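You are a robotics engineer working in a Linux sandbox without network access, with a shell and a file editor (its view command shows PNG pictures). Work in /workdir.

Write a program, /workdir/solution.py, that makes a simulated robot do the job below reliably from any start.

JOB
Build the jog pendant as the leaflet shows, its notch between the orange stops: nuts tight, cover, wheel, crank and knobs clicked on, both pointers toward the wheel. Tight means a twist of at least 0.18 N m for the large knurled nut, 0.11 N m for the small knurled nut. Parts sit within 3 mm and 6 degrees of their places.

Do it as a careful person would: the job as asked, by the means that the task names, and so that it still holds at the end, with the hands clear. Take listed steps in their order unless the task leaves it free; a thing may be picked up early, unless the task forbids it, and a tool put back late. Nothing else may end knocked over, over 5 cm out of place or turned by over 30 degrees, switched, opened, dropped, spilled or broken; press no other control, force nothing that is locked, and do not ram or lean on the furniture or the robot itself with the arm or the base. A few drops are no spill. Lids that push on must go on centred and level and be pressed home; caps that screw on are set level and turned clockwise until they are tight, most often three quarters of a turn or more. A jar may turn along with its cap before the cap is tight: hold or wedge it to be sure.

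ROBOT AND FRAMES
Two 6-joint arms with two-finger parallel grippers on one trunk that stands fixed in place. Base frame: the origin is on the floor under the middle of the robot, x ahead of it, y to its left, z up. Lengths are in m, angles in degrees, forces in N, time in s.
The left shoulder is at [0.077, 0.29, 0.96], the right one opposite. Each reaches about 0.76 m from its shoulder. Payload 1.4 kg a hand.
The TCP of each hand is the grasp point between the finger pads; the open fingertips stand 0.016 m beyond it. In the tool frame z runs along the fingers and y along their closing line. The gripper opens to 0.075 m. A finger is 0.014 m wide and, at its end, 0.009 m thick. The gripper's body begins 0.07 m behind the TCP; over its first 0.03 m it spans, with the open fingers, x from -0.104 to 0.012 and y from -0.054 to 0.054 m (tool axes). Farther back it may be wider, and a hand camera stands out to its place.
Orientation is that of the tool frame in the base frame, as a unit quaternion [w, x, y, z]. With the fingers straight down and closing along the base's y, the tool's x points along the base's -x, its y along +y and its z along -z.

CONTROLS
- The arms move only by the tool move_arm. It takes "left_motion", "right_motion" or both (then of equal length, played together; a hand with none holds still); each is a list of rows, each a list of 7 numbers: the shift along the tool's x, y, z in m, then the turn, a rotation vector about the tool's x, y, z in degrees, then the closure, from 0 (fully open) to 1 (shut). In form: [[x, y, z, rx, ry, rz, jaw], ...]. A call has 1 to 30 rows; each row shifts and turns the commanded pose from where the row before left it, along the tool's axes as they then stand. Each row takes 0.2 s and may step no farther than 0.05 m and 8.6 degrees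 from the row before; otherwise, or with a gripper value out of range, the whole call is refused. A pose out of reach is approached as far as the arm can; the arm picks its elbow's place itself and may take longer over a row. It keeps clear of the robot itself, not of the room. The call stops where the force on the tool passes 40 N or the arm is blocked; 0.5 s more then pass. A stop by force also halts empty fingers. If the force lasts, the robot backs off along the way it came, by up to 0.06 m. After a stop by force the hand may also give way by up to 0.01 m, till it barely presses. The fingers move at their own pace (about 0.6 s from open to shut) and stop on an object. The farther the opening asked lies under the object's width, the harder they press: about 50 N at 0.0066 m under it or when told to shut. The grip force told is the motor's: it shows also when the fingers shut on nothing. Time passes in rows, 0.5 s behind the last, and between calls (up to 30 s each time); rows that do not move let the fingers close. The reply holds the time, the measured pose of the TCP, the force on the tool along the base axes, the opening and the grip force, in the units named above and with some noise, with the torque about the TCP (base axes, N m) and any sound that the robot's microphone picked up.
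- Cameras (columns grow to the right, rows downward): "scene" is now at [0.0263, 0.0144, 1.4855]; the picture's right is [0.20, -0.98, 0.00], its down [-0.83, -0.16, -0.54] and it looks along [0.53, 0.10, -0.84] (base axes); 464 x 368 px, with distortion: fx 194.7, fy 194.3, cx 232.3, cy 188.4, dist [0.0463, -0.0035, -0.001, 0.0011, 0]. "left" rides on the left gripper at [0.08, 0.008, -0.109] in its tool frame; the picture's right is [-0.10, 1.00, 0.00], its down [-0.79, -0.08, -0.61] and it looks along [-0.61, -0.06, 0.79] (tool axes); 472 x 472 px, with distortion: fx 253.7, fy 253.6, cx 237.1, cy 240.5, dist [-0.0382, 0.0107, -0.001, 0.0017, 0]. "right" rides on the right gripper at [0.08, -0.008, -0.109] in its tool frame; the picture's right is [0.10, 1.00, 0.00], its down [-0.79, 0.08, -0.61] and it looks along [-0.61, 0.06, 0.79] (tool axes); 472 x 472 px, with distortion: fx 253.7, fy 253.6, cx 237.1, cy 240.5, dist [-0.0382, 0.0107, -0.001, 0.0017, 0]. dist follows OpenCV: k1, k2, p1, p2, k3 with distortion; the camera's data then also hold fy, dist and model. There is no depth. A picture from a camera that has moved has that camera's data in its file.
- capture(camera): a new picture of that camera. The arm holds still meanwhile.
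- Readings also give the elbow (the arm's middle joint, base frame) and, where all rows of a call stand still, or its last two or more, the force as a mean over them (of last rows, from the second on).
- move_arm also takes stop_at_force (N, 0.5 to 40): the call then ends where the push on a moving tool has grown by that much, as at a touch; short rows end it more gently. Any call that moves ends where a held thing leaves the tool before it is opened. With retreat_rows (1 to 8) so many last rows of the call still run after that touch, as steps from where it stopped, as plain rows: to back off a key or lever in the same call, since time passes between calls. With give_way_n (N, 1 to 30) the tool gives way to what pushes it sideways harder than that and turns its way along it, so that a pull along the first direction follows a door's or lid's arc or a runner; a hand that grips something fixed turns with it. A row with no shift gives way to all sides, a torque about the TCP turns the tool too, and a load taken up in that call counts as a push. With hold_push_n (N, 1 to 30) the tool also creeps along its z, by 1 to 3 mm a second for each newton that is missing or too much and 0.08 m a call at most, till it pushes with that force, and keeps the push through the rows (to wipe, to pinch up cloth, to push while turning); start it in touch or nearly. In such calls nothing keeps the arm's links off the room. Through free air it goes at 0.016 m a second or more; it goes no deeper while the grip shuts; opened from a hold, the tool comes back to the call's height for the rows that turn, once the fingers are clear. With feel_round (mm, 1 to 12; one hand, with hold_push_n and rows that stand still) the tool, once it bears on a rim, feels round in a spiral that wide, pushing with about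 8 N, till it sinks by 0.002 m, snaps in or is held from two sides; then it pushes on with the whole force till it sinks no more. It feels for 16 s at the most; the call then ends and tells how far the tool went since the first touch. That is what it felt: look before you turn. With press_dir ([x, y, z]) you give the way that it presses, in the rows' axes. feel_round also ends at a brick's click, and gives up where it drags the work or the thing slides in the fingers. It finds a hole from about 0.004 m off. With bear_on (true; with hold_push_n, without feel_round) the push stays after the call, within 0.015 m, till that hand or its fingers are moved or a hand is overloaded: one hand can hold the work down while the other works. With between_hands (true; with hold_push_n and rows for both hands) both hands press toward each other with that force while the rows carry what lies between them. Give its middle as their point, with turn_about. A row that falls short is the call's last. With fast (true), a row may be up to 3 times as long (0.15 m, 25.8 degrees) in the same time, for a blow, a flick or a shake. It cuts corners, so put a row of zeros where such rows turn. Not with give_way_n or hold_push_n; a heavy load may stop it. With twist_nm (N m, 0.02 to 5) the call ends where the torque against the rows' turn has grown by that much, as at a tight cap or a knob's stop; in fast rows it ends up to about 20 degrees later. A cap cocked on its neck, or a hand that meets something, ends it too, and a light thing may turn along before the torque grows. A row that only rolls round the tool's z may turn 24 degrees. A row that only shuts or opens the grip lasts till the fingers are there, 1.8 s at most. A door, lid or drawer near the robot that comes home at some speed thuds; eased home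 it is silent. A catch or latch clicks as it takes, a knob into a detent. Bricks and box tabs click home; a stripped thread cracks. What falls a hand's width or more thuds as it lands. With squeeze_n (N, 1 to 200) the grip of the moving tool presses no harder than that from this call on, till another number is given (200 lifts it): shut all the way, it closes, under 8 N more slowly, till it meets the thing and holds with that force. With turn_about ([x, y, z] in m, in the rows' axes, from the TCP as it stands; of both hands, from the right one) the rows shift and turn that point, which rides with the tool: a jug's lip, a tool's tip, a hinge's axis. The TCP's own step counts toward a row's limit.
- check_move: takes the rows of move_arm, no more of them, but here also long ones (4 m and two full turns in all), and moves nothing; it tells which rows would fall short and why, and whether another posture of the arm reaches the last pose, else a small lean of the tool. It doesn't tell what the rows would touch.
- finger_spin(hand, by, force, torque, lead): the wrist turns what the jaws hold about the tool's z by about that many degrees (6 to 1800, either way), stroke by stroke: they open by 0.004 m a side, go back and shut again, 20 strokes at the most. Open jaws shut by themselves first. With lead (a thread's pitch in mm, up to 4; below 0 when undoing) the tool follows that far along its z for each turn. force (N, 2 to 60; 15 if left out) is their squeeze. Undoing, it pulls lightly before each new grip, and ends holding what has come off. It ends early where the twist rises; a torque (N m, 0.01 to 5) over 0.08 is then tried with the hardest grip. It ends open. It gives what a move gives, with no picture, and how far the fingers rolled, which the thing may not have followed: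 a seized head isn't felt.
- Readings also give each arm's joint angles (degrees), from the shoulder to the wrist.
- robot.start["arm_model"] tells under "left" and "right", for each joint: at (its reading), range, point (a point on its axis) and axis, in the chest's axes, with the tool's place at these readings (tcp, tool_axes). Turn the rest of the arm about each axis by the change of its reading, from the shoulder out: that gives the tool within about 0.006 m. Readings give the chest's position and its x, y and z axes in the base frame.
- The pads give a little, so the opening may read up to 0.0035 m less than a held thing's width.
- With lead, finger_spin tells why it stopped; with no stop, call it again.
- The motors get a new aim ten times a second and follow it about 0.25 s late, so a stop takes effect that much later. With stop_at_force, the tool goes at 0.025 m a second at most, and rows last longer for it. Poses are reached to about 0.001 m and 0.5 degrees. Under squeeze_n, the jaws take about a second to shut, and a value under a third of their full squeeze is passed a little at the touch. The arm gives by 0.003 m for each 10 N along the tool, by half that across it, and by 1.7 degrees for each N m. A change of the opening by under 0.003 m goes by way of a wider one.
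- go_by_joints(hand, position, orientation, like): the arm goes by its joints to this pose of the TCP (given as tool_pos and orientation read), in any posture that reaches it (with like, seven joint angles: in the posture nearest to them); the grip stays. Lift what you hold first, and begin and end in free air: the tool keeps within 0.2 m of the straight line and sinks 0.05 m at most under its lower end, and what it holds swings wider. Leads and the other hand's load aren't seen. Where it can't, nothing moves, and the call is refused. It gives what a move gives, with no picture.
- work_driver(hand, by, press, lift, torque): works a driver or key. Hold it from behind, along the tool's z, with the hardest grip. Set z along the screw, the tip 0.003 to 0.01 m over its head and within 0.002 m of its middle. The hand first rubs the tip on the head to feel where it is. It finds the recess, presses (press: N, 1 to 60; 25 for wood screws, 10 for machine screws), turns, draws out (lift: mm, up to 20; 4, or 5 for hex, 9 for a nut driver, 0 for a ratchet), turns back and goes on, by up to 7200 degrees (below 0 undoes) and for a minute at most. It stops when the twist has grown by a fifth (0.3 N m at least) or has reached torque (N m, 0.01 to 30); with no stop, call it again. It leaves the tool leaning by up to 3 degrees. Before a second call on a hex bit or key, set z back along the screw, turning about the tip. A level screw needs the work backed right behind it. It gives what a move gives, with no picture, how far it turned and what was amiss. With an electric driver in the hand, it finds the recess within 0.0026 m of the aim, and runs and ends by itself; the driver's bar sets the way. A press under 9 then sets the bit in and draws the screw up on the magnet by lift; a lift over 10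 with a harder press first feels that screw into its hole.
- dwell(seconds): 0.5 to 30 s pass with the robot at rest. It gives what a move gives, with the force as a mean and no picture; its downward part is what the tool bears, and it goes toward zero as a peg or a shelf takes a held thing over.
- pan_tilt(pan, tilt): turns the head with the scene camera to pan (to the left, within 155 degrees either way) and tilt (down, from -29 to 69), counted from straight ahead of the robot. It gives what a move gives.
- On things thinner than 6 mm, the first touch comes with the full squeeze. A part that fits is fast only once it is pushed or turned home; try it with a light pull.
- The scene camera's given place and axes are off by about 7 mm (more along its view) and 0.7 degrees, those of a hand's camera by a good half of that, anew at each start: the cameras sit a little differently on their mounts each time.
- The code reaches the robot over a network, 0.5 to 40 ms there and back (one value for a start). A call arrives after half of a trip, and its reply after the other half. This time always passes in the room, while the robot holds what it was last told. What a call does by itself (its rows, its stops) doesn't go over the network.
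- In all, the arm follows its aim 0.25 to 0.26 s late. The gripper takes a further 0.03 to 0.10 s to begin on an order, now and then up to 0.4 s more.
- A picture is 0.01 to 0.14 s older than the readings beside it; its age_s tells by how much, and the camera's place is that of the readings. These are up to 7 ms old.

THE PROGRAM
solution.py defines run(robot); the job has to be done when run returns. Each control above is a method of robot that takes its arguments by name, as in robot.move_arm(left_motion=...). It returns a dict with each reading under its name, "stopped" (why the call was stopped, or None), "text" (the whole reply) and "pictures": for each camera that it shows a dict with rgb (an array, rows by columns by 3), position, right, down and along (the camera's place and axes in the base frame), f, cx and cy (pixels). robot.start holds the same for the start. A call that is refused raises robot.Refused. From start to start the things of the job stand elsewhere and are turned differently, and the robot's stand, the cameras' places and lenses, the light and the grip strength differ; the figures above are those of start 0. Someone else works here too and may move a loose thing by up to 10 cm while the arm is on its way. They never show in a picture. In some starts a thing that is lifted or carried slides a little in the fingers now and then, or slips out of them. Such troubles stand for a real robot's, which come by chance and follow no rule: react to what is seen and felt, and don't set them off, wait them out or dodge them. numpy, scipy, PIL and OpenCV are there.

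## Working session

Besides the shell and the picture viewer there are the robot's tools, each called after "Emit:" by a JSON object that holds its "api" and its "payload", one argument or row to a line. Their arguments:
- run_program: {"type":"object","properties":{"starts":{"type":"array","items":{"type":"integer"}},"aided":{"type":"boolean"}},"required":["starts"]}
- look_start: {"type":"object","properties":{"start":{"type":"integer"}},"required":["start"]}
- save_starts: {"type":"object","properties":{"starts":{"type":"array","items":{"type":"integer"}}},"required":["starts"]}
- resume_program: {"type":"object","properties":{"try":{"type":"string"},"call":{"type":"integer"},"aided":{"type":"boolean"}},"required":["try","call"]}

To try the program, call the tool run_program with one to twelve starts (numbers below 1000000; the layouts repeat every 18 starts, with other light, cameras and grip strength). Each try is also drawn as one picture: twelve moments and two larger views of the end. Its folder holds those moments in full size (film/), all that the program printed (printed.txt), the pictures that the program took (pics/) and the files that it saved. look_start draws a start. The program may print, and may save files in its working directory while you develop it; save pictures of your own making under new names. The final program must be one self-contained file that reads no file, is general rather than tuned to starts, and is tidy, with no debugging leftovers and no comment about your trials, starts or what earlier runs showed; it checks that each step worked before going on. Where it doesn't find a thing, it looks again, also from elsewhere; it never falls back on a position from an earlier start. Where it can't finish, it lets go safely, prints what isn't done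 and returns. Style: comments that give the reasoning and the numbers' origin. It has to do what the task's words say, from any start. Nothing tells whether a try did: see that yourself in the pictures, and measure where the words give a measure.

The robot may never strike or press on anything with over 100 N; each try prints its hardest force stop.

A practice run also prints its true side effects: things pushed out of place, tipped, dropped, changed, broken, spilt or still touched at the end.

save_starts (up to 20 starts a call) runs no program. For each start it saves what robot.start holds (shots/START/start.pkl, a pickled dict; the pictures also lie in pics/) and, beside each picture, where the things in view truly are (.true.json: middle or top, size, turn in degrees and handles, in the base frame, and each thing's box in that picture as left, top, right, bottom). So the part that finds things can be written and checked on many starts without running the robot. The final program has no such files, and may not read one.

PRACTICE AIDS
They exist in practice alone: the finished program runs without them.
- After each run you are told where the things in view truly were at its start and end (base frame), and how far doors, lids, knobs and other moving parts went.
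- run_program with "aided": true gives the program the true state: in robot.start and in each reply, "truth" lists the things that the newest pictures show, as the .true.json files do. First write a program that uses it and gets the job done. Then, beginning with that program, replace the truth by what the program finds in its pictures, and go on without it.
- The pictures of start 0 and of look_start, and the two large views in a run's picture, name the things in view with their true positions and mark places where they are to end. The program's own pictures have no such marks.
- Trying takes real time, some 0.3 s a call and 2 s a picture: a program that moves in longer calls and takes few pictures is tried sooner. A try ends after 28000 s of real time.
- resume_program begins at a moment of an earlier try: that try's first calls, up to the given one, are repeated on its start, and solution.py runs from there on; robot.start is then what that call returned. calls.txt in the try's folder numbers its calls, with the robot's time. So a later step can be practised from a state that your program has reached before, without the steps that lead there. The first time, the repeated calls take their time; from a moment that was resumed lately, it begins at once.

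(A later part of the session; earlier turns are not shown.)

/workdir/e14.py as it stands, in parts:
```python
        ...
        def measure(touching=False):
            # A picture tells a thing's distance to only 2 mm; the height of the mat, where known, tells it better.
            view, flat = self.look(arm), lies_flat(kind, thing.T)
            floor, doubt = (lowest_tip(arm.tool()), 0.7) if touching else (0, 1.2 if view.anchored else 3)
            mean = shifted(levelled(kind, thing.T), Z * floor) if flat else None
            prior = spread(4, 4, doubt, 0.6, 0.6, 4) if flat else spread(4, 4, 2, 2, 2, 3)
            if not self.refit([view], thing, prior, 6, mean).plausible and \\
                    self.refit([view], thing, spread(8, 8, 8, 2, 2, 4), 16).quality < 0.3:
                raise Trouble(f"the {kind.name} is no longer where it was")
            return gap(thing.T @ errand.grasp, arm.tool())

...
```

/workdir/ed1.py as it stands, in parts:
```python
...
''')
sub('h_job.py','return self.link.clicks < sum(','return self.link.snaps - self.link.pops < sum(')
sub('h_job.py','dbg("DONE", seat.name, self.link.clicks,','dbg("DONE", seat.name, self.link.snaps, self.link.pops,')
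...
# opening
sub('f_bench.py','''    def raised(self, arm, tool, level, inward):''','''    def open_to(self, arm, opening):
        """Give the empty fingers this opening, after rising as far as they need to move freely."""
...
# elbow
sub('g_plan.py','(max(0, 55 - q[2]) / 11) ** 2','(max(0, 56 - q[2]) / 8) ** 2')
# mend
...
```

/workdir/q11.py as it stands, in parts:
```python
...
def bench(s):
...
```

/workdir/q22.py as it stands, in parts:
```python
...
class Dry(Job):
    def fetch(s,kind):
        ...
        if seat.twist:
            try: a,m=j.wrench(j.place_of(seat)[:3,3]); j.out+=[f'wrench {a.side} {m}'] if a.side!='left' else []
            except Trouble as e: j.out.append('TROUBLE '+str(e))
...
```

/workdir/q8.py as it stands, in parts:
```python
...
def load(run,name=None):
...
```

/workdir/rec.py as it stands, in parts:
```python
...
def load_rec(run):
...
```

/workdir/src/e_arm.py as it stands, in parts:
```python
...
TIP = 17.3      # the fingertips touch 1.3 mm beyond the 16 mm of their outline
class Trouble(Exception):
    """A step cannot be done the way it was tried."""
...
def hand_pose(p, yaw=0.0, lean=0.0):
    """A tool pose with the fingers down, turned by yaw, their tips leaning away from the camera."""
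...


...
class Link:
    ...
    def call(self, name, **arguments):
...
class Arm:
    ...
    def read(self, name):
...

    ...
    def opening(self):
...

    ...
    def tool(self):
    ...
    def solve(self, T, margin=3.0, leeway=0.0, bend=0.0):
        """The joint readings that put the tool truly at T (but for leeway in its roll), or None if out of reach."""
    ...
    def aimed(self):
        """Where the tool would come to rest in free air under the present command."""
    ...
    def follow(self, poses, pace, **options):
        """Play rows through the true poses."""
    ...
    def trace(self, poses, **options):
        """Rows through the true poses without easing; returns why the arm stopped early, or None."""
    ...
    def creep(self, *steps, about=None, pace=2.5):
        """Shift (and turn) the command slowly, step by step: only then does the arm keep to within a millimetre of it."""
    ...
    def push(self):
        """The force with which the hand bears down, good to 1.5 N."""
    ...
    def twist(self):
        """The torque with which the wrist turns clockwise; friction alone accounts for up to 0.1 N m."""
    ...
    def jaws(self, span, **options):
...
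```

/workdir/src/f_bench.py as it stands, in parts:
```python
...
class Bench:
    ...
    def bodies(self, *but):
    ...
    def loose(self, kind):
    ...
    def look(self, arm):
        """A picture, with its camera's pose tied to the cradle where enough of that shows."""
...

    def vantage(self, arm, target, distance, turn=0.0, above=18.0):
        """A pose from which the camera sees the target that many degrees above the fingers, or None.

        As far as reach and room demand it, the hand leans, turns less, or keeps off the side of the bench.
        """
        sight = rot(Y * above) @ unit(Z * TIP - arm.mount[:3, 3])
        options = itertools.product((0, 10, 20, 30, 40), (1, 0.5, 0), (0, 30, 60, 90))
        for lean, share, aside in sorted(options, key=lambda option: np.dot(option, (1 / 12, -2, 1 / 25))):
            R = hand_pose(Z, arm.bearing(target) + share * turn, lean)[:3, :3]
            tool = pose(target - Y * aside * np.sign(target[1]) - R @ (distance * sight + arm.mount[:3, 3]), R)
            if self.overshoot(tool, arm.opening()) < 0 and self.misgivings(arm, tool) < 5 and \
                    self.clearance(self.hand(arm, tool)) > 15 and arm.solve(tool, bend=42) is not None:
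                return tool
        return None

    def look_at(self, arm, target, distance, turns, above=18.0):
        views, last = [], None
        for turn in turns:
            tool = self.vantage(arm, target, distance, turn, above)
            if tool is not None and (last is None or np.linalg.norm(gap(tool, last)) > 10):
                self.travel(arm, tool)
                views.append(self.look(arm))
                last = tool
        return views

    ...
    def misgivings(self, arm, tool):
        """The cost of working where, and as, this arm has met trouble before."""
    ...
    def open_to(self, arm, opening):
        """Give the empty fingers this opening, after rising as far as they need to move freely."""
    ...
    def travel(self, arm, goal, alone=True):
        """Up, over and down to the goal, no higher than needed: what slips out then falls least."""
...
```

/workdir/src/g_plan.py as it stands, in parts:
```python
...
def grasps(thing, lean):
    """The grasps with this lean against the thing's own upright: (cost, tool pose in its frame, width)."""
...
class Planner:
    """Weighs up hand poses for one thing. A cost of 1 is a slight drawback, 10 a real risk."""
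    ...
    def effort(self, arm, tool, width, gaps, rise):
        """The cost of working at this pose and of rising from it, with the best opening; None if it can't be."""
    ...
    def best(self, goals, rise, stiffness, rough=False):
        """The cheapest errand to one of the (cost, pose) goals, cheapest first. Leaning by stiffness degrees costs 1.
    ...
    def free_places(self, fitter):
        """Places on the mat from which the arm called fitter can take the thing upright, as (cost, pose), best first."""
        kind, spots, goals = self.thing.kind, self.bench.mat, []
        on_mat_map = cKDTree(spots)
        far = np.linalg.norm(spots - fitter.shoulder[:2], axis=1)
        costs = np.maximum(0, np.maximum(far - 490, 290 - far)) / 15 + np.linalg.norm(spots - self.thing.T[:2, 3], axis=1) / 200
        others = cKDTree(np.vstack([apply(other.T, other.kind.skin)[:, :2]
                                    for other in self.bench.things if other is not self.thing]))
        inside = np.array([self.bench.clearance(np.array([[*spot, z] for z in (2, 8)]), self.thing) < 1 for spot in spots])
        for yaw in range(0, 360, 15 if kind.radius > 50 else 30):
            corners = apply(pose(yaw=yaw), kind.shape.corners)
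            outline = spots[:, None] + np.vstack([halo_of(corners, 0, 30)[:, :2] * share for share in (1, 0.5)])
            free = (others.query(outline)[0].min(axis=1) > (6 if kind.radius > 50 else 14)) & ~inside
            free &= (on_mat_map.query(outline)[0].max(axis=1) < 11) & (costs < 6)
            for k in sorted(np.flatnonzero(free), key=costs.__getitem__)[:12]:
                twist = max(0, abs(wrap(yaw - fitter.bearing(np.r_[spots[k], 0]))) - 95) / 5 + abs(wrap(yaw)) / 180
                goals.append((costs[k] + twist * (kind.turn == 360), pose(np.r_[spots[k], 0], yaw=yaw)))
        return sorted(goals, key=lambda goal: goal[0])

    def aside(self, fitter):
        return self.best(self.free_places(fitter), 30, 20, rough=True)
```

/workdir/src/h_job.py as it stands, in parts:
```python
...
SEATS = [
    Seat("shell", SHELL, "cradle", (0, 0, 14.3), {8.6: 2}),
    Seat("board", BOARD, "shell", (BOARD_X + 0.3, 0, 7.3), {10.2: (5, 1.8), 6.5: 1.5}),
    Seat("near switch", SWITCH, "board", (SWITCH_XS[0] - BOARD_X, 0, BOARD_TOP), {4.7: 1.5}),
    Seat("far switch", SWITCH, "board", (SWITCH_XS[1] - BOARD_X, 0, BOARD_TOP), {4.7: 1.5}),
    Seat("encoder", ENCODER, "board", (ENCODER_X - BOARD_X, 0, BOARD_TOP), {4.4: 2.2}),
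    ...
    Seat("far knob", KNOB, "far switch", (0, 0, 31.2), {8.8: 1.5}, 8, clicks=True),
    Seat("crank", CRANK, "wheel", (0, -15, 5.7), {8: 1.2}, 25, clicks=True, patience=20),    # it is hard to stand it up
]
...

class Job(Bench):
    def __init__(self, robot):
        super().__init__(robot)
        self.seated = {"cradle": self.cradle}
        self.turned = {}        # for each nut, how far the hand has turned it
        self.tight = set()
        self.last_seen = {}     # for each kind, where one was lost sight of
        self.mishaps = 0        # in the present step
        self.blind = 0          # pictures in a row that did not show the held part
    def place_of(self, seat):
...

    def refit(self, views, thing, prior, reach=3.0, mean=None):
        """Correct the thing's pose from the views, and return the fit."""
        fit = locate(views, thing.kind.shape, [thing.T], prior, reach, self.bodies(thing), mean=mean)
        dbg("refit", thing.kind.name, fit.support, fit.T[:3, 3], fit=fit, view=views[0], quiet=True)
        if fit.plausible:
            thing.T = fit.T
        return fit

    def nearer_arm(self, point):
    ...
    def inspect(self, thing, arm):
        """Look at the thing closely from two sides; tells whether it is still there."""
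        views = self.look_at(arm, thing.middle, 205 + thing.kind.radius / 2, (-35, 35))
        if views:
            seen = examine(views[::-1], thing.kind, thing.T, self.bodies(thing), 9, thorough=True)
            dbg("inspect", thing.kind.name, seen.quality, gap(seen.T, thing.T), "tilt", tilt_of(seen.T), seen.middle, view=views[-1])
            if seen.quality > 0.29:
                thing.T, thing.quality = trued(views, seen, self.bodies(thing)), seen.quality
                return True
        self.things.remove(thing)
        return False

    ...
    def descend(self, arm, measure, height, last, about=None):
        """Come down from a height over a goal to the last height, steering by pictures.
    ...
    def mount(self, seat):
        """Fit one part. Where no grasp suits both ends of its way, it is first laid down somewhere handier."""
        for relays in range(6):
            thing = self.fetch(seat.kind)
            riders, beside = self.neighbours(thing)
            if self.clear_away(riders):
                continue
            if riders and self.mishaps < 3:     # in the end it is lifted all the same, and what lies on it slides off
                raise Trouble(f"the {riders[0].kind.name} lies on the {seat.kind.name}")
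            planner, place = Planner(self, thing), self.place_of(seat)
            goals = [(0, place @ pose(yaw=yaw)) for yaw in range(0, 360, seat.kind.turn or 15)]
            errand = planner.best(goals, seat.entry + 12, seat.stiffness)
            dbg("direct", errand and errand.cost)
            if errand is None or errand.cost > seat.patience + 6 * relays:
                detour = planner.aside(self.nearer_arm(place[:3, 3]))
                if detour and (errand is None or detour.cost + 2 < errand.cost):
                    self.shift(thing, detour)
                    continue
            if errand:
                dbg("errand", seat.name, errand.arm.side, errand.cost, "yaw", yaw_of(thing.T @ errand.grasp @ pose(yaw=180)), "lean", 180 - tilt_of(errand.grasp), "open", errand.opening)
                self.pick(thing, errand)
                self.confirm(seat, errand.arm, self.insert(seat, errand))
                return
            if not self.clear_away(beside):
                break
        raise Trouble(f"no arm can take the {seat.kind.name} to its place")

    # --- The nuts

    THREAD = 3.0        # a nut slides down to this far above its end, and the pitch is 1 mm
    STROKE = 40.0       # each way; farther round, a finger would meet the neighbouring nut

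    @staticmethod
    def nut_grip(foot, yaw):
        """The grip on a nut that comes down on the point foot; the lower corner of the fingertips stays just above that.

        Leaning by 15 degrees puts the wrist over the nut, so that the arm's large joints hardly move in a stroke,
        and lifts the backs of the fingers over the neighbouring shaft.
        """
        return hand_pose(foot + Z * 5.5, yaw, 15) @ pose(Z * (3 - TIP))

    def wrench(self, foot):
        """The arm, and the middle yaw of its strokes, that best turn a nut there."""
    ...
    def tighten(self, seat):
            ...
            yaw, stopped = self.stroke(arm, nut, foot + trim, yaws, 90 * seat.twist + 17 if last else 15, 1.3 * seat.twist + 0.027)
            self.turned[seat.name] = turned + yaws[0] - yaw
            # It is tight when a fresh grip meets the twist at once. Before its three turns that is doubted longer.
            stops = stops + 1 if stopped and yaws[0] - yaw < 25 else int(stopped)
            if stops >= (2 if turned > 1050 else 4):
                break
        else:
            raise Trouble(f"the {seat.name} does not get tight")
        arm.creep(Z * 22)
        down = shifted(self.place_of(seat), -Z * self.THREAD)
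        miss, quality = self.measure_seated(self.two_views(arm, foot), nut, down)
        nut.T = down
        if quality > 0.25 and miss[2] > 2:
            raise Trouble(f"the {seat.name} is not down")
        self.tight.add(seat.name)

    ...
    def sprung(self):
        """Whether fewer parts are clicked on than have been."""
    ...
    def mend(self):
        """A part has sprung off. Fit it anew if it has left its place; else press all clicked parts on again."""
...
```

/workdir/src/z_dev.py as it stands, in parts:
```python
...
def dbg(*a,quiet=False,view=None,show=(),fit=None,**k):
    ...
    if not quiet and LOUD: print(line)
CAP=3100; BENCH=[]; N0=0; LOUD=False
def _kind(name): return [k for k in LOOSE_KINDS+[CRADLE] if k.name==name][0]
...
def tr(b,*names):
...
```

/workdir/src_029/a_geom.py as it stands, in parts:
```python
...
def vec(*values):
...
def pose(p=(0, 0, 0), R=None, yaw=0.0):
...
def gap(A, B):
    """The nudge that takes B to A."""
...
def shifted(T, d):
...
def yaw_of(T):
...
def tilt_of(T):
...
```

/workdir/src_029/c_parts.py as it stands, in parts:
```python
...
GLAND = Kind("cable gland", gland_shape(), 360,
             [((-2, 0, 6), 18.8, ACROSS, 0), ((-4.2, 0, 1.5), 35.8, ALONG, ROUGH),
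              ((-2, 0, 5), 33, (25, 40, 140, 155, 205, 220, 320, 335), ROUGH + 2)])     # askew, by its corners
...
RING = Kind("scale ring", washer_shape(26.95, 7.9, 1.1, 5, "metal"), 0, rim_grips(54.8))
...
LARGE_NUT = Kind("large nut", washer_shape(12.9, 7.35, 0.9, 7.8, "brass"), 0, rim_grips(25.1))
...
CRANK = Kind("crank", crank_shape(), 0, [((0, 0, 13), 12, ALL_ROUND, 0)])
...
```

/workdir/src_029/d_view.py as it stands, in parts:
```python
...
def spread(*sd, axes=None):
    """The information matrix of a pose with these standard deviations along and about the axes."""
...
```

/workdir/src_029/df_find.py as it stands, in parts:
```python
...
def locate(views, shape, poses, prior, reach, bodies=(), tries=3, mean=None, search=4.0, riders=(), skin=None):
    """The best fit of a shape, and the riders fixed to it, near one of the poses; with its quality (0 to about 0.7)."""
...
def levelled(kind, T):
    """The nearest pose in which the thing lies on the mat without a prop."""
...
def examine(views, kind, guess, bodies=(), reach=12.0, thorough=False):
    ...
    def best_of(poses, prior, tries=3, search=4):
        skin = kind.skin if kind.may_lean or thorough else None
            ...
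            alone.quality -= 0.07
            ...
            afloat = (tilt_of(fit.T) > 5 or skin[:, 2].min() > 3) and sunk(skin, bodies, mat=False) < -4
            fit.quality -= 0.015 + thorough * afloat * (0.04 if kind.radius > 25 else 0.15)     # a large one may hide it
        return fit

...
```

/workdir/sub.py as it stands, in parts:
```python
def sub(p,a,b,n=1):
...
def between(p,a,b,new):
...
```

```bash
cd /workdir && cat > ed2.py <<'EOF'
from sub import *
between('h_job.py','''    @staticmethod
    def nut_grip(foot, yaw):''','''        arm.creep(Z * 22)
        down =''','''    def wrench(self, seat, foot):
        """The arm that best turns a nut there, and its grip for each yaw from the middle of its strokes."""
        options, free = [], 32 if seat.kind is LARGE_NUT else 8       # the small nuts are each other's neighbours
        for arm, lean, middle in itertools.product(self.arms, (15, 22, 30), range(-free, free + 1, 8)):
            grip = functools.partial(nut_grip, foot, middle, lean)
            joints = [arm.solve(grip(self.STROKE * k / 2)) for k in range(-2, 3)]
            if all(q is not None for q in joints):
                cost = abs(middle) / free + (lean - 15) / 5 + max(0, 55 - min(q[2] for q in joints)) / 4
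                options.append((cost + self.misgivings(arm, grip(self.STROKE)) / 2, arm, grip))
        if not options:
            raise Trouble("no arm can turn the nut")
        dbg("wrench", min(options, key=lambda option: option[0])[0], min(options, key=lambda option: option[0])[2].args)
        return min(options, key=lambda option: option[0])[1:]

    def stroke(self, arm, nut, poses, squeeze, twist):
        """Grip the nut, turn it through the poses and let go; returns the angle turned, and whether the twist ended it."""
        width = 2 * nut.kind.radius
        arm.jaws(0, squeeze_n=squeeze)
        if abs(arm.opening() - width) > 3:
            raise Trouble(f"the fingers did not get the {nut.kind.name}")
        stopped = arm.trace(poses[1:], twist_nm=twist)
        angle = gap(poses[0], arm.aimed())[5]
        dbg("stroke", squeeze, angle, "twist", arm.twist(), vec(*arm.read("contact_force")), arm.opening(), stopped and stopped[:60], tr(self, "nut"))
        arm.jaws(width + self.LOOSE, squeeze_n=200)
        return angle, "torque" in str(stopped)

    def tighten(self, seat):
        """Run the nut down its thread by strokes of the wrist, and pull it tight."""
        nut, foot = self.seated[seat.name], self.place_of(seat)[:3, 3] - Z * self.THREAD
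        (arm, grip), yaw, trim, stops = self.wrench(seat, foot), self.STROKE, np.zeros(3), 0

        def measure():
            self.look(arm)
            return gap(grip(yaw), arm.tool())

        self.open_to(arm, 2 * nut.kind.radius + self.LOOSE)
        self.travel(arm, shifted(grip(yaw), Z * 25))
        self.descend(arm, measure, 25, 15)
        arm.creep(-Z * 15)
        for _ in range(32):
            turned = self.turned.get(seat.name, 0)
            nut.T = shifted(self.place_of(seat), -Z * min(self.THREAD, turned / 400))
            # The last part is turned slowly, since the arm runs on for 0.3 s after a stop, and too much twist
            # would wrench the cover off. The pads then need 1 N of squeeze for each 0.011 N m, and some to spare.
            last = turned > 1000 or stops
            yaws = np.linspace(30, -30, 31) if last else np.linspace(self.STROKE, -self.STROKE, 11)
            if abs(yaw - yaws[0]) > 1:
                arm.trace([shifted(grip(yaw + share * (yaws[0] - yaw)), trim) for share in (0.1, 0.3, 0.55, 0.78, 0.93, 1)],
                          fast=True)
            yaw = yaws[0]
            for _ in range(3):
                miss = measure()[:3]
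                dbg("  nut miss", miss, trim, arm.push())
                trim = np.clip(trim + 0.3 * miss, -4, 4)
                if np.linalg.norm(miss) < (3 if last else 4.5):
                    break
                arm.follow([shifted(grip(yaw), trim + share * miss) for share in (0.7, 0)], 2.5)
            # The nut gets what is asked or a little less, so a quarter more is asked.
            angle, stopped = self.stroke(arm, nut, [shifted(grip(each), trim) for each in yaws],
                                         90 * seat.twist + 17 if last else 15, 0.8 * seat.twist + 0.082)
            self.turned[seat.name], yaw = turned + angle, yaw - angle
            if self.sprung():
                if stopped and turned > 1000:       # the cover gives way only to more twist than a nut needs
                    self.tight.add(seat.name)
                raise Trouble("a part has sprung off")
            # It is tight when a fresh grip meets the twist at once. Before its three turns that is doubted longer.
            stops = stops + 1 if stopped and angle < 25 else int(stopped)
            if stops >= (2 if turned > 1050 else 4):
                break
        else:
            raise Trouble(f"the {seat.name} does not get tight")
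        EXPERIMENT(self, seat, arm, grip, trim)  # dbg
''')
sub('h_job.py','''    STROKE = 40.0       # each way; farther round, a finger would meet the neighbouring nut
''','''    STROKE = 40.0       # each way; farther round, a finger would meet the neighbouring nut
    LOOSE = 14.0        # the fingers open by this for the swing back, in which the hand strays by up to 5 mm
''')
sub('h_job.py','''class Job(Bench):''','''def nut_grip(foot, middle, lean, yaw):
    """The grip on a nut that comes down on the point foot; the lower corner of the fingertips stays just above that.

    Leaning by 15 degrees puts the wrist over the nut, so that the arm's large joints hardly move in a stroke,
    and lifts the backs of the fingers over the neighbouring shaft. Leaning more makes the arm reach farther.
    """
    return hand_pose(foot + Z * 5.5, middle + yaw, lean) @ pose(vec((15 - lean) / 7.5, 0, 3 - TIP))


class Job(Bench):''')
sub('h_job.py','''            if not self.refit([view], thing, prior, 6, mean).plausible and \\
                    self.refit([view], thing, spread(8, 8, 8, 2, 2, 4), 16).quality < 0.3:
''','''            if not self.refit([view], thing, prior, 6, mean).plausible and \\
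                    self.refit([view], thing, spread(8, 8, 8, 2, 2, 4), 16, heights=(-9, 0, 9)).quality < 0.3:
''')
sub('h_job.py','''    def refit(self, views, thing, prior, reach=3.0, mean=None):
        """Correct the thing's pose from the views, and return the fit."""
        fit = locate(views, thing.kind.shape, [thing.T], prior, reach, self.bodies(thing), mean=mean)
''','''    def refit(self, views, thing, prior, reach=3.0, mean=None, heights=(0,)):
        """Correct the thing's pose from the views, and return the fit."""
        starts = [shifted(thing.T, Z * height) for height in heights]
        fit = locate(views, thing.kind.shape, starts, prior, reach, self.bodies(thing), mean=mean)
''')
EOF
python3 ed2.py; sed -n 1,150p src/df_find.py; sed -n '/^def fit_edges/,$p' src/d_view.py
```

```text
# ---------------------------------------------------------------------------
# Finding things by colour and outline.
# ---------------------------------------------------------------------------

def slide(layers, which, uv, shifts):
    """The mean (0 to 1) of layers[which] at the pixels uv, for each of the pixel shifts."""
    at = np.round(uv[:, None] + shifts).astype(int)
    return layers[which[:, None], at[..., 1].clip(0, layers.shape[1] - 1),
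                  at[..., 0].clip(0, layers.shape[2] - 1)].mean(axis=0) / 255


def colour_scores(view, own, bodies=(), shifts=np.zeros((1, 2))):
    """How well the paints of the (shape, pose) pairs agree with the picture: each group has to."""
    groups = [(colour, apply(T, spots)) for shape, T in own for colour, spots in shape.paints]
    if not groups:
        return np.ones(len(shifts))
    spots, logs = np.vstack([spots for _, spots in groups]), []
    uv, seen = view.pixels(spots), view.sees(spots, bodies, own)
    group = np.repeat(np.arange(len(groups)), [len(spots) for _, spots in groups])
    for k in np.unique(group[seen]):
        mine = uv[seen & (group == k)]
        logs.append(np.log(0.1 + 0.9 * slide(view.colour(groups[k][0])[None], np.zeros(len(mine), int), mine, shifts)))
    return np.exp(np.mean(logs, axis=0)) if logs else np.full(len(shifts), 0.6)


def best_matches(views, members, poses, reach, bodies=(), gripper=True, axes=np.eye(3)):
    """The poses, each slid along the first two axes by up to reach mm to where it matches best; best first."""
    pixel = np.linalg.norm(poses[0][:3, 3] - views[0].eye) / views[0].f[0]
    count = int(np.clip(reach / pixel / 1.3, 2, 20))
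    moves = np.mgrid[-count:count + 1, -count:count + 1].reshape(2, -1).T * reach / count @ axes[:3, :2].T
    matches = []
    for T in poses:
        own, total = [(s, T @ M) for s, M in members], np.zeros(len(moves))
        for view in views:
            points, uv, normals = view.edges(own, bodies, gripper)
            if len(uv) >= 10:
                every, middle = len(uv) // 130 + 1, points.mean(axis=0)
                directions = np.round(np.arctan2(normals[:, 1], normals[:, 0]) / (np.pi / 8)).astype(int) % 8
                shifts = view.pixels(middle + moves) - view.pixels(middle)
                scores = slide(view.edge_maps, directions[::every], uv[::every], shifts)
                scores = scores * np.sqrt(colour_scores(view, own, bodies, shifts)) * len(uv) / (len(uv) + 4)
                if view is not views[0]:
                    scores = cv2.dilate(scores.reshape(2 * count + 1, -1), np.ones((3, 3))).ravel()
                total += scores
        matches.append((total.max(), shifted(T, moves[total.argmax()])))
    return [T for _, T in sorted(matches, key=lambda m: -m[0])]


def sunk(points, bodies, mat=True):
    """How deep the points lie in the bodies or in the mat; negative if clear of them."""
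    return -min([points[:, 2].min() if mat else 99] + [shape.distance(apply(inv(T), points)).min() for shape, T in bodies])


def locate(views, shape, poses, prior, reach, bodies=(), tries=3, mean=None, search=4.0, riders=(), skin=None):
    """The best fit of a shape, and the riders fixed to it, near one of the poses; with its quality (0 to about 0.7)."""
    best, members = Fit(poses[0]), [(shape, pose()), *riders]
    for T in best_matches(views, members, poses, reach, bodies)[:tries]:
        fit = fit_edges(views, members, T, prior, bodies, search, mean)
        if fit.count:
            own = [(s, fit.T @ M) for s, M in members]
            colours = np.mean([colour_scores(view, own, bodies)[0] for view in views])
            fit.quality = fit.support * np.sqrt(colours) - 0.01 * fit.slip
            if skin is not None:
                fit.quality -= 0.03 * max(0.0, sunk(apply(fit.T, skin), bodies) - 2.5)
        if fit.quality > best.quality:
            best = fit
    return best


def find_cradle(view):
    """The cradle's fit, found by its four orange stops, whose spread in the picture tells the distance."""
    orange, best = (view.colour("orange") * view.clear > 180).astype(np.uint8), Fit(pose())
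    count, clusters = cv2.connectedComponents(cv2.dilate(orange, np.ones((35, 35))))
    for k in range(1, count):
        uv = np.argwhere((clusters == k) & (orange > 0))[:, ::-1]
        if len(uv) < 60:
            continue
        rays = view.rays(uv)
        rays /= np.maximum(-rays[:, 2:], 0.1)
        spreads, axes = np.linalg.eigh(np.cov(rays[:, :2].T))
        yaw = np.degrees(np.arctan2(axes[1, 0], axes[0, 0]))
        # The stops' middle lies 71 mm from the cradle's and 20 mm up; they spread by 30 mm across.
        poses = [pose(view.eye + rays.mean(axis=0) * 30 * scale / np.sqrt(spreads[1]), yaw=yaw + flip + turn)
                 @ pose((71, 0, -20))
                 for flip in (0, 180) for turn in (-6, -3, 0, 3, 6) for scale in (0.9, 0.95, 1, 1.05, 1.1)]
        fit = locate([view], CRADLE.shape, poses, spread(20, 20, 20, 5, 5, 5), 12, tries=5, search=10)
        best = max(best, fit, key=lambda fit: fit.quality)
    return best


class Plan:
    """The colours of several views, laid out as seen from above on level planes."""

    CELL = 2.5

    def __init__(self, views, low, high):
        self.views, self.layers = views, {}
        self.grid = np.stack(np.meshgrid(*[np.arange(a, b, self.CELL) for a, b in zip(low, high)], indexing="ij"), -1)
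        self.region = np.ones(self.grid.shape[:2], bool)      # where proposals are made

    def mat_region(self):
        """The cells of the mat, with the things on it filled in: a rectangle, less what hides its far side."""
        def disc(radius):
            return cv2.getStructuringElement(cv2.MORPH_ELLIPSE, (2 * int(radius / self.CELL) + 1,) * 2)
        mat = cv2.morphologyEx(np.uint8(self.layer("mat", 0) > 0.6), cv2.MORPH_OPEN, disc(5))
        patches = cv2.connectedComponents(mat, connectivity=4)[1]
        mat = np.uint8(patches == 1 + np.bincount(patches.ravel(), minlength=2)[1:].argmax())
        mat = cv2.morphologyEx(np.pad(mat, 30), cv2.MORPH_CLOSE, disc(60))[30:-30, 30:-30] > 0
        rows, columns = mat.sum(axis=1), mat.sum(axis=0)
        mat &= (rows > 0.3 * rows.max())[:, None] & (columns > 0.3 * columns.max())
        return np.maximum.accumulate(mat[::-1])[::-1] & np.maximum.accumulate(mat.any(axis=1))[:, None]

    def layer(self, colour, z):
        z = 3 * round(z / 3)
        if (colour, z) not in self.layers:
            points = np.dstack([self.grid, np.full(self.grid.shape[:2], z)])
            totals, weights = {name: 2e-4 for name in (["mat"] if colour == "mat" else COLOURS)}, 1e-3
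            for view in self.views:
                uv, ray = np.float32(view.pixels(points)), points - view.eye
                weight = cv2.remap(view.clear, uv, None, cv2.INTER_NEAREST) * (ray @ view.cam[:3, 2] > 20)
                # Near views from straight above count most: less is hidden in them.
                weight = np.float32(weight * (ray[..., 2] / np.square(ray).sum(axis=2) * 300) ** 4)
                weights = weights + weight
                for name in totals:
                    totals[name] = totals[name] + weight / 255 * cv2.remap(view.colour(name), uv, None, cv2.INTER_LINEAR)
            self.layers.update({(name, z): total / weights for name, total in totals.items()})
        return self.layers[colour, z]

    def mean_over(self, colour, spots):
        """For each cell, the mean match of the colour at the spots, counted from that cell."""
        total = np.zeros(self.grid.shape[:2], np.float32)
        for x, y, z in spots:
            move = np.float32([[1, 0, -round(y / self.CELL)], [0, 1, -round(x / self.CELL)]])
            total += cv2.warpAffine(self.layer(colour, z), move, total.shape[::-1], flags=cv2.INTER_NEAREST)
        return total / len(spots)

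    def proposals(self, kind, stance, count):
        """Up to count poses where the colours suggest such a thing in that stance."""
        best, which, poses = np.zeros(self.grid.shape[:2]), np.zeros(self.grid.shape[:2], int), []
        for yaw in np.arange(0, max(kind.turn, 1) if tilt_of(stance) < 1 else 360, 7.5 if kind.radius > 50 else 22.5):
            T = pose(yaw=yaw) @ stance
            groups = [self.mean_over(colour, apply(T, spots)) for colour, spots in kind.shape.paints]
            colour, spots = kind.shape.paints[0]
            halo = halo_of(apply(T, kind.shape.corners), apply(T, spots)[:, 2].mean())
            score = np.prod(np.array(groups) + 0.05, axis=0) ** (1 / len(groups))
            score *= 1 - 0.8 * self.mean_over(colour, halo)
            which[score > best] = len(poses)
            best = np.maximum(best, score)
def fit_edges(views, members, T, prior, bodies=(), reach=4.0, mean=None, gripper=True):
    """Move the rigid group of (shape, pose in the group) from T until its edges lie on the pictures'.

    Each edge point is drawn to the steps near it, within a range that shrinks from reach to a pixel.
    The prior (an information matrix) ties the pose to mean, which is T unless given. The pose is that
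    in the first view; the others may shift by their slack.
    """
    mean, slips = T if mean is None else mean, np.zeros((len(views), 2))
    if len(members) == 1 and members[0][0].round:
        prior = prior + 1e4 * np.outer(*[np.r_[0, 0, 0, T[:3, 2]]] * 2)
    slacks = np.array([max(view.slack(T[:3, 3]), views[0].slack(T[:3, 3])) for view in views])
    for search in [reach / 2 ** k for k in range(4) if reach / 2 ** k > 3] + [3.0]:
        tracks = []
        for k, view in enumerate(views):
            points, uv, normals = view.edges([(s, T @ M) for s, M in members], bodies, gripper)
            if len(points) >= 6:
                pull = np.column_stack([((view.pixels(points + 0.01 * e) - uv) * normals).sum(1) / 0.01
                                        for e in (X, Y, Z)])
                tracks.append((k, apply(inv(T), points), uv + slips[k], normals, pull,
                               *view.steps(uv + slips[k], normals, search)))
        if not tracks:
            return Fit(T)
        for sigma in np.geomspace(search / 2, max(0.7, search / 4), 5):
            H, g, found, slip_steps = np.zeros((6, 6)), np.zeros(6), [], []
            for k, local, uv, normals, pull, at, strength in tracks:
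                points = apply(T, local)
                off = at - ((views[k].pixels(points) + slips[k] - uv) * normals).sum(1)[:, None]
                share = strength * np.exp(-0.5 * (off / sigma) ** 2)
                total = share.sum(1)
                found.append(total / (total + 0.25))
                # Neighbouring points err together, so each counts for 2 px rather than its own 0.4.
                J = np.c_[pull, np.radians(cross(points - T[:3, 3], pull)), normals]
                A, b = (J.T * found[-1]) @ J, J.T @ (found[-1] * (share * off).sum(1) / (total + 1e-9))
                stiffness = 1 / slacks[k] ** 2 if k else 1e6
                give = np.linalg.inv(A[6:, 6:] + stiffness * np.eye(2))
                slip_steps.append((k, give @ (b[6:] - stiffness * slips[k]), give @ A[6:, :6]))
                H += A[:6, :6] - A[:6, 6:] @ slip_steps[-1][2]
                g += b[:6] - A[:6, 6:] @ slip_steps[-1][1]
            step = np.linalg.solve(H + prior, g - prior @ gap(T, mean))
            T = nudged(T, step)
            for k, own, coupled in slip_steps:
                slips[k] += own - coupled @ step
    found = np.concatenate(found)
    fit = Fit(T, found.sum() / (len(found) + 4), len(found), H)
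    fit.slip = np.square(slips / np.maximum(slacks, 2)[:, None]).sum()
    return fit
```

```bash
cd /workdir && cat > ed3.py <<'EOF'
from sub import *
sub('f_bench.py','''    def vantage(self, arm, target, distance, turn=0.0, above=18.0):''','''    def vantage(self, arm, target, distance, turn=0.0, above=18.0, slant=0.0):''')
sub('f_bench.py','''        As far as reach and room demand it, the hand leans, turns less, or keeps off the side of the bench.
''','''        The hand leans by slant. As far as reach and room demand it, it leans otherwise, turns less, or keeps off
        the side of the bench.
''')
sub('f_bench.py','''key=lambda option: np.dot(option, (1 / 12, -2, 1 / 25))):''','''key=lambda option: abs(option[0] - slant) / 12 - 2 * option[1] + option[2] / 25):''')
sub('f_bench.py','''    def look_at(self, arm, target, distance, turns, above=18.0):''','''    def look_at(self, arm, target, distance, turns, **manner):''')
sub('f_bench.py','''tool = self.vantage(arm, target, distance, turn, above)''','''tool = self.vantage(arm, target, distance, turn, **manner)''')
sub('h_job.py','''        views = self.look_at(arm, thing.middle, 205 + thing.kind.radius / 2, (-35, 35))
''','''        views = self.look_at(arm, thing.middle, 205 + thing.kind.radius / 2, (-35, 35))
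        if thing.kind.may_lean and thing.kind.height < 9:       # from above, a slight lean of a flat thing hardly shows
            views = self.look_at(arm, thing.middle, 220, [0], slant=30) + views
''')
sub('df_find.py','''            fit.quality -= 0.015 + thorough * afloat * (0.04 if kind.radius > 25 else 0.15)     # a large one may hide it
''','''            # A large thing may hide its prop, and the ring often does.
            fit.quality -= 0.015 + thorough * afloat * (0 if kind is RING else 0.04 if kind.radius > 25 else 0.15)
''')
sub('g_plan.py','''        return self.best(self.free_places(fitter), 30, 20, rough=True)
''','''        return self.best(self.free_places(fitter), 30, 20, rough=True)

    def swivel(self, fitter, goals, rise, stiffness):
        """An errand that leaves the thing standing or lying as it is, but so placed that it can go on to one of the goals."""
        start, spots, places = self.thing.T, [], []
        centred = shifted(start, -self.thing.middle * (1, 1, 0))
        for _, place in self.free_places(fitter):
            if len(spots) < 4 and all(np.linalg.norm(place[:3, 3] - spot) > 50 for spot in spots):
                spots.append(place[:3, 3])
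        for spot, yaw in itertools.product(spots, range(0, 360, 30)):
            self.thing.T = pose(spot, yaw=yaw) @ centred
            onward = self.best(goals, rise, stiffness)
            places += [(onward.cost, self.thing.T)] if onward else []
        self.thing.T = start
        return self.best(sorted(places, key=lambda place: place[0]), 30, 20)
''')
sub('h_job.py','''                detour = planner.aside(self.nearer_arm(place[:3, 3]))
''','''                fitter = self.nearer_arm(place[:3, 3])      # the crank could not be stood up on its thin pin
                detour = planner.swivel(fitter, goals, seat.entry + 12, seat.stiffness) if seat.kind is CRANK else planner.aside(fitter)
''')
sub('h_job.py''',''', patience=20),    # it is hard to stand it up''',''', patience=12),''')
EOF
python3 ed3.py; cat q11.py; cat build.sh; grep -n "above=" src/*.py
cat >> src/z_dev.py <<'EOF'
def EXPERIMENT(job,seat,arm,grip,trim):
    if seat.kind is not LARGE_NUT or not DO_EXPERIMENT: return
    conds=[('none',vec(0,0,0)),('down',vec(0,0,-16)),('+y',vec(0,7,0)),('-y',vec(0,-7,0))]
    k=int(abs(job.link.state['chest position'][0]*1e4+job.arms[0].errors[0]*100))%3
    order=[[0,1,2,3],[1,2,0,3],[2,3,1,0]][k]
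    nut=job.seated[seat.name]; there=True
    for name,bias in [conds[i] for i in order]:
        if not there:
            job.open_to(arm,40); job.travel(arm,shifted(grip(25),Z*25))
            job.descend(arm,lambda: job.look(arm) and gap(grip(25),arm.tool()),25,15); arm.creep(-Z*15); trim=np.zeros(3)
        else:
            arm.follow([shifted(grip(25),trim)],10)
        for _ in range(3):
            job.look(arm); miss=gap(grip(25),arm.tool())[:3]; trim=np.clip(trim+0.5*miss,-4,4)
            arm.follow([shifted(grip(25),trim)],2.5)
            if np.linalg.norm(miss)<1.5: break
        arm.jaws(0,squeeze_n=45)
        if bias.any(): arm.follow([shifted(grip(25),trim+bias)],2.5)
        job.look(arm); dbg('EXP',name,'start',miss,arm.twist(),vec(*arm.read("contact_force")),arm.opening(),tr(job,'large','cover'))
        pops=job.link.pops
        for i in range(1,21):
            arm.trace([shifted(grip(25-3*i+d),trim+bias) for d in (2,1,0)]+[shifted(grip(25-3*i),trim+bias)]*0)
            tw=arm.twist(); f=vec(*arm.read("contact_force")); tq=vec(*arm.read("wrist_torque"))
            job.link.call("capture",camera=arm.side)
            dbg('EXP',name,3*i,'tw %.3f %.3f'%(tw,arm.twist()),f,tq*10,'j6 %.1f %.1f'%(arm.joints()[5],arm.command[5]),'POP'*(job.link.pops>pops),tr(job,'large','cover'))
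            if job.link.pops>pops or tw>0.43: break
        arm.follow([shifted(grip(25-3*i+12),trim)],2.5)
        arm.jaws(40,squeeze_n=200); there=True
        if job.sprung():
            job.mend(); there=False
    if not there:
        job.tight.add(seat.name); raise Trouble("experiment over")
DO_EXPERIMENT=True
EOF
sed -i 's/^CAP=3100/CAP=3500/' src/z_dev.py; ./build.sh t_job.py; sed -i "s/a,m=j.wrench(j.place_of(seat)\[:3,3\]); j.out+=\[f'wrench {a.side} {m}'\] if a.side!='left' else \[\]/a,m=j.wrench(seat,j.place_of(seat)[:3,3]-Z*3); j.out+=[f'wrench {a.side[0]} {m.args[1:]}']/" q22.py; (python3 q22.py 4 15 1 3 5 6 7 8 9 > o1.txt 2>&1 &  python3 q22.py 0 2 10 11 12 13 14 16 17 > o2.txt 2>&1; wait); cat o1.txt o2.txt
```

```text
from q8 import *
from layouts import layout
b,R=load('027_start0'); room,edges,mat=b.room,b.edges,b.mat
def bench(s):
    L=layout(s); C=pose(np.r_[pickle.load(open('cradles.pkl','rb'))[s],740]); j=Job(Fake(R['log'][0][2])); j.room,j.edges,j.mat=room,edges,mat
    for a in j.arms: a.base=inv(C)
    j.things+=[Thing(NAMES[t['name']],truth_T(t,C)) for t in L if 'cradle' not in t['name']]
    for t in j.things[1:]:
        if t.T[2,3]<2.5: t.T[2,3]=0
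    return j
if __name__=='__main__':
  print(edges)
  for s,kind,p in ((10,SWITCH,(92,368)),(11,GLAND,(74,375)),(4,GLAND,(-98,362)),(13,RING,(137,-282)),(8,SMALL_NUT,(40,-295))):
    j=bench(s); t=min(j.loose(kind),key=lambda t:np.linalg.norm(t.middle[:2]-p)); P=Planner(j,t); arm=j.nearer_arm(t.middle)
    print(s,kind.name,t.T[:3,3],[(o.kind.name,(o.T[:3,3]-t.T[:3,3]).round()) for o in j.things if o is not t and np.linalg.norm(o.middle-t.middle)<75], 'bearing',arm.bearing(t.middle))
    rows=[]
    for lean in (0,20,30,35,40,45,50):
        for c,g,w in grasps(t,lean):
            T=t.T@g; q=arm.solve(T,margin=4)
            if q is not None: rows.append((j.overshoot(T),lean,wrap(yaw_of(T@pose(yaw=180))),c,P.room_for(T,w,(3,4.5,7))[0],q[2],q[4],q[5]))
    rows=np.array(rows); print(rows[np.argsort(np.maximum(rows[:,0],0)-rows[:,4])[:4]].round())
#!/bin/bash
cd /workdir; (cat src/[a-y]*_*.py src/z_dev.py; cat "$@") > solution.py; python3 -m py_compile solution.py
src/f_bench.py:58:    def vantage(self, arm, target, distance, turn=0.0, above=18.0, slant=0.0):
src/h_job.py:420:        return [first] + self.look_at(arm, target, 185, [turn - 70 if turn > 0 else turn + 70], above=12)
4 61s relay gland l 12 | relay cover r 3 | ring r 3 l20 el51 | near nut r 2 l10 el62 | wrench l (0, 15) | far nut r 2 l20 el74 | wrench l (0, 15) | large nut r 2 l20 el49 | wrench l (-32, 15) | relay wheel r 2 | relay knob r 8 | absent 'knob' | crank r 2 l20 el52
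15 62s relay switch l 2 | cover r 2 l10 el57 | ring r 3 l20 el51 | near nut r 4 l30 el100 | wrench l (0, 15) | far nut r 2 l20 el74 | wrench l (0, 15) | large nut r 2 l20 el49 | wrench l (-32, 15) | relay wheel r 6 | near knob r 4 l0 el50 | relay knob r 4 | crank r 1 l20 el52
1 59s relay board l 3 | cover r 3 l10 el57 | relay ring r 2 | near nut r 1 l10 el64 | wrench l (0, 15) | far nut r 1 l10 el49 | wrench l (0, 15) | large nut r 2 l20 el49 | wrench l (-32, 15) | relay wheel r 1 | relay knob r 4 | far knob r 2 l0 el53 | crank r 1 l20 el52
3 73s far switch l 5 l30 el122 | encoder l 6 l35 el115 | relay gland l 8 | relay ring r 4 | wrench l (0, 15) | relay nut r 2 | wrench l (0, 15) | wrench l (0, 15) | relay wheel r 2 | relay knob l 1 | relay knob l 3 | absent 'crank'
5 54s absent 'rotary switch' | relay ring r 2 | near nut r 2 l20 el65 | wrench l (0, 15) | relay nut r 4 | wrench l (0, 15) | wrench l (0, 15) | relay wheel r 1 | relay knob l 3
6 44s relay shell l 1 | relay board l 6 | relay gland l 9 | near nut r 2 l20 el65 | wrench l (0, 15) | far nut r 2 l20 el54 | wrench l (0, 15) | wrench l (0, 15) | relay wheel r 1 | relay knob l 1
7 46s far switch l 5 l30 el120 | relay gland l 2 | ring r 3 l20 el54 | near nut r 0 l10 el63 | wrench l (0, 15) | far nut r 1 l10 el49 | wrench l (0, 15) | large nut r 2 l20 el53 | wrench l (0, 15) | relay wheel r 1 | relay knob l 4 | relay knob r 3 | crank r 1 l30 el78
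8 45s relay board l 2 | relay switch l 4 | absent 'cable gland' | ring r 2 l20 el54 | near nut r 0 l10 el63 | wrench l (0, 15) | far nut r 1 l10 el49 | wrench l (0, 15) | wrench l (0, 15) | relay wheel r 3 | near knob r 4 l10 el62 | far knob r 2 l0 el57 | crank r 1 l20 el56
9 48s relay board l 1 | absent 'rotary switch' | relay ring l 4 | near nut r 2 l20 el65 | wrench l (0, 15) | far nut r 2 l20 el54 | wrench l (0, 15) | wrench l (0, 15) | relay wheel r 1 | relay knob l 3 | relay knob r 0
0 78s relay switch l 14 | encoder l 5 l30 el97 | relay gland l 2 | relay nut r 2 | near nut r 2 l20 el69 | wrench l (0, 15) | far nut r 2 l20 el57 | wrench l (0, 15) | wrench l (0, 15) | relay wheel r 1 | relay knob r 3 | relay knob r 11 | absent 'crank'
2 63s relay shell l 6 | relay gland l 3 | relay ring r 1 | wrench l (0, 15) | far nut r 2 l20 el54 | wrench l (0, 15) | wrench l (0, 15) | relay wheel r 2 | relay knob r 4
10 79s relay switch l 12 | relay ring l 6 | relay nut r 1 | wrench l (0, 15) | far nut r 11 l35 el51 | wrench l (0, 15) | wrench l (0, 15) | relay wheel r 3 | relay knob l 2 | relay knob l 3
11 53s relay shell l 1 | absent 'encoder' | relay gland l 19 | relay ring r 0 | wrench l (0, 15) | relay nut r 1 | wrench l (0, 15) | wrench l (0, 15) | relay wheel l 3 | relay knob r 2
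12 36s near nut r 0 l10 el63 | wrench l (0, 15) | far nut r 1 l10 el49 | wrench l (0, 15) | large nut r 2 l20 el53 | wrench l (0, 15) | relay wheel r 2 | relay knob r 4 | far knob r 2 l0 el57 | crank r 1 l20 el56
13 29s cover r 1 l0 el60 | ring r 2 l20 el67 | near nut r 0 l0 el62 | wrench l (0, 15) | far nut r 0 l0 el58 | wrench l (0, 15) | large nut r 2 l20 el71 | wrench l (0, 15) | wheel r 2 l0 el49 | relay knob l 3 | relay knob r 3 | crank r 1 l20 el73
14 102s relay switch l 4 | far switch l 8 l40 el119 | relay gland l 11 | relay gland l 11 | relay gland l 11 | relay gland l 11 | relay gland l 11 | relay gland l 11 | TROUBLE no arm can take the cable gland to its place | relay ring r 1 | near nut r 2 l20 el69 | wrench l (0, 15) | far nut r 2 l20 el57 | wrench l (0, 15) | relay nut r 1 | wrench l (0, 15) | relay wheel r 3 | relay knob r 6 | relay knob l 3 | crank r 1 l30 el61
16 49s absent 'rotary switch' | relay ring r 4 | wrench l (0, 15) | relay nut r 1 | wrench l (0, 15) | wrench l (0, 15) | relay wheel r 1 | relay knob l 3 | absent 'knob' | crank r 3 l45 el59
17 50s far switch l 5 l30 el116 | relay gland l 2 | relay nut r 1 | near nut r 4 l20 el47 | wrench l (0, 15) | relay nut r 1 | wrench l (0, 15) | wrench l (0, 15) | relay wheel l 4 | relay knob l 3 | relay knob r 3 | crank r 2 l35 el55
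```

```bash
cd /workdir && cat > q29.py <<'EOF'
import sys
sys.argv=sys.argv[:1]
exec(open('q22.py').read())
j=bench(14); j.__class__=Dry; j.out=[]
for seat in SEATS[:5]: j.mount(seat)
seat=SEATS[5]; t=j.fetch(GLAND); print(t.T[:3,3],yaw_of(t.T),tilt_of(t.T))
place=j.place_of(seat)
for k in range(3):
    P=Planner(j,t); e=P.best([(0,place)],25,40); print('direct',e and e.cost)
    d=P.aside(j.nearer_arm(place[:3,3])); print(d.cost,d.goal[:3,3],yaw_of(d.goal),tilt_of(d.goal),d.rough); t.T=levelled(GLAND,d.goal)
    print([(o.kind.name,(o.T[:3,3]).round()) for o in j.things if o is not t and np.linalg.norm(o.middle-t.middle)<90])
P=Planner(j,t)
for lean in (-20,-10,0,10,20,30,40):
    for c,g,w in grasps(t,lean):
        if c<1: print(lean,round(yaw_of(g@pose(yaw=180))),[ (P.effort(a,t.T@g,w,(3,4.5,7),40),P.effort(a,place@g,w,(2.5,),25)) for a in j.arms[:1]], j.arms[0].solve(place@g,4.0))
print(j.arms[0].shoulder)
EOF
python3 q29.py
```

```text
[228. 303.   0.] -68.0 0.0
direct None
11.307407842375813 [ 80. 340.   0.] -59.99999999999999 0.0 True
[]
direct None
10.589046841687704 [ 80. 340.   0.] -59.99999999999999 0.0 True
[]
direct None
10.589046841687704 [ 80. 340.   0.] -59.99999999999999 0.0 True
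[]
-20 0 [(None, (np.float64(0.628004418682265), 23.8))] [28. 61. 65. 72. 81. 27.]
-20 -180 [(None, None)] None
-10 0 [(None, (np.float64(0.5864968941220043), 23.8))] [30. 51. 80. 58. 85. 30.]
-10 -180 [(None, None)] None
0 0 [(None, (np.float64(0.5759850094777702), 23.8))] [32. 42. 93. 45. 90. 32.]
0 180 [(None, None)] None
10 0 [(None, (np.float64(0.35922100981504007), 23.8))] [ 35.  35. 105.  32.  96.  35.]
10 -180 [(None, None)] None
20 0 [(None, (np.float64(0.6285116612672867), 23.8))] [ 38.  29. 116.  20. 102.  36.]
20 -180 [(None, None)] None
30 0 [(None, (np.float64(0.8788886119000905), 23.8))] [ 41.  25. 125.   7. 109.  37.]
30 -180 [(None, None)] None
40 0 [(None, (np.float64(0.6833518972541258), 23.8))] [ 45.  23. 134.  -7. 117.  37.]
40 -180 [(None, None)] None
[-390.  220.  179.]
```

```bash
cd /workdir && cat > ed4.py <<'EOF'
from sub import *
between('g_plan.py','''    def swivel(self''',None,'''    def cost_from(self, T, *task):
        """The cost of the best errand with the task's goals, rise and stiffness, were the thing at T."""
        start, self.thing.T = self.thing.T, T
        errand, self.thing.T = self.best(*task), start
        return errand.cost if errand else 40

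    def detour(self, fitter, *task):
        """An errand that stands the thing on a free place from which the task is easy."""
        places, options = self.free_places(fitter), []
        while len(options) < 5 and all(onward > 6 for onward, _ in options):
            errand = self.best(places, 30, 20, rough=True)
            if errand is None:
                break
            options.append((self.cost_from(levelled(self.thing.kind, errand.goal), *task), errand))
            places = [(cost, T) for cost, T in places if np.linalg.norm(gap(T, errand.goal)) > 60]
        return min(options, key=lambda option: option[0] + option[1].cost, default=(0, None))[1]

    def swivel(self, fitter, *task):
        """The like for a thing that is left standing or lying as it is, and only moved and turned."""
        centred, spots = shifted(self.thing.T, -self.thing.middle * (1, 1, 0)), []
        for _, place in self.free_places(fitter):
            if len(spots) < 4 and all(np.linalg.norm(place[:3, 3] - spot) > 50 for spot in spots):
                spots.append(place[:3, 3])
        places = [pose(spot, yaw=yaw) @ centred for spot in spots for yaw in range(0, 360, 30)]
        places = sorted(((self.cost_from(T, *task), T) for T in places), key=lambda place: place[0])
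        return self.best([(cost, T) for cost, T in places if cost < 40], 30, 20)
''')
sub('h_job.py','''                fitter = self.nearer_arm(place[:3, 3])      # the crank could not be stood up on its thin pin
                detour = planner.swivel(fitter, goals, seat.entry + 12, seat.stiffness) if seat.kind is CRANK else planner.aside(fitter)
''','''                plan = planner.swivel if seat.kind is CRANK else planner.detour     # it can't be stood up on its thin pin
                detour = plan(self.nearer_arm(place[:3, 3]), *task)
''')
sub('h_job.py','''            goals = [(0, place @ pose(yaw=yaw)) for yaw in range(0, 360, seat.kind.turn or 15)]
            errand = planner.best(goals, seat.entry + 12, seat.stiffness)
''','''            task = [(0, place @ pose(yaw=yaw)) for yaw in range(0, 360, seat.kind.turn or 15)], seat.entry + 12, seat.stiffness
            errand = planner.best(*task)
''')
sub('g_plan.py','''        others = cKDTree(''','''        costs += np.maximum(0, np.abs(spots[:, 1]) - 280) / 40      # the hand is hemmed in at the bench's sides
        others = cKDTree(''')
EOF
python3 ed4.py; ./build.sh t_job.py; cat q8.py; cat > q30.py <<'EOF'
from q8 import *
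np.set_printoptions(precision=0,suppress=True,linewidth=200)
R=load_rec('029_start4'); print(list(R['check']))
j,R=load('029_start4',list(R['check'])[-1]); t=j.loose(CRANK)[0]; print(t.T[:3,3],tilt_of(t.T),yaw_of(t.T))
seat=SEATS[-1]; place=j.place_of(seat)
task=[(0, place @ pose(yaw=yaw)) for yaw in range(0, 360, 15)], seat.entry + 12, seat.stiffness
P=Planner(j,t); t0=time.time(); e=P.best(*task); print(e and e.cost,time.time()-t0)
e=P.swivel(j.nearer_arm(place[:3,3]),*task); print(e.cost,e.arm.side,e.goal[:3,3],yaw_of(e.goal),tilt_of(e.goal),tilt_of(t.T@e.grasp),time.time()-t0)
t.T=e.goal; e=Planner(j,t).best(*task); print(e.cost,e.arm.side,tilt_of(t.T@e.grasp),tilt_of(e.goal@e.grasp),e.arm.solve(t.T@e.grasp),e.arm.solve(e.goal@e.grasp))
EOF
(python3 q30.py > o1.txt 2>&1 & python3 q22.py 14 0 > o2.txt 2>&1; wait); cat o1.txt o2.txt
```

```text
# offline planning check from a checkpoint: vantage + errands for all loose things
from dev import *
import sys,time
exec(open('src/z_dev.py').read())
def dbg(*a,**k): pass
class Fake:
    def __init__(s,st): s.start=st
def load(run,name=None):
    R=load_rec(run); st=R['check'][name or list(R['check'])[0]]
    b=restore(Job,Fake(R['log'][0][2]),st); b.mishaps=0; b.blind=0
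    for a in b.arms: a.width=None; a.drift=pose(); a.bend=25.
    return b,R
if __name__=='__main__':
  for run,p,yaw in (('027_start6',(-79,348,0),29),('027_start4',(-94,362,0),174)):
    b,R=load(run)
    for t in b.loose(GLAND): b.things.remove(t)
    g=Thing(GLAND,pose(p,yaw=yaw)@pose((4.2,0,0))); b.things.append(g); arm=b.arms[0]
    for turn in (-35,35):
        T=b.vantage(arm,g.middle,215,turn); print(turn, None if T is None else (T[:3,3],yaw_of(T@pose(yaw=180)),180-tilt_of(T)))
    t0=time.time(); e=Planner(b,g).aside(arm); print(e and (e.cost,e.width,180-tilt_of(e.grasp),e.goal[:3,3]),time.time()-t0)
['shell on', 'board on', 'near switch on', 'far switch on', 'encoder on', 'gland on', 'cover on', 'ring on', 'near nut on', 'near nut tight', 'far nut on', 'far nut tight', 'large nut on', 'large nut tight', 'wheel on', 'near knob on', 'far knob on']
[  -1. -332.    5.] 86.55931621524384 165.03169618032595
None 0.305586576461792
Traceback (most recent call last):
  File "/workdir/q30.py", line 8, in <module>
    e=P.swivel(j.nearer_arm(place[:3,3]),*task); print(e.cost,e.arm.side,e.goal[:3,3],yaw_of(e.goal),tilt_of(e.goal),tilt_of(t.T@e.grasp),time.time()-t0)
                                                       ^^^^^^
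AttributeError: 'NoneType' object has no attribute 'cost'
14 62s relay switch l 4 | relay gland l 11 | relay ring r 1 | near nut r 2 l20 el69 | wrench l (0, 15) | far nut r 2 l20 el57 | wrench l (0, 15) | relay nut r 1 | wrench l (0, 15) | relay wheel r 3 | relay knob r 6 | relay knob l 3 | crank r 1 l30 el61
0 52s relay switch l 14 | encoder l 5 l30 el97 | relay gland l 1 | relay nut r 2 | near nut r 2 l20 el69 | wrench l (0, 15) | far nut r 2 l20 el57 | wrench l (0, 15) | wrench l (0, 15) | relay wheel r 1 | relay knob r 3 | relay knob r 11 | absent 'crank'
```

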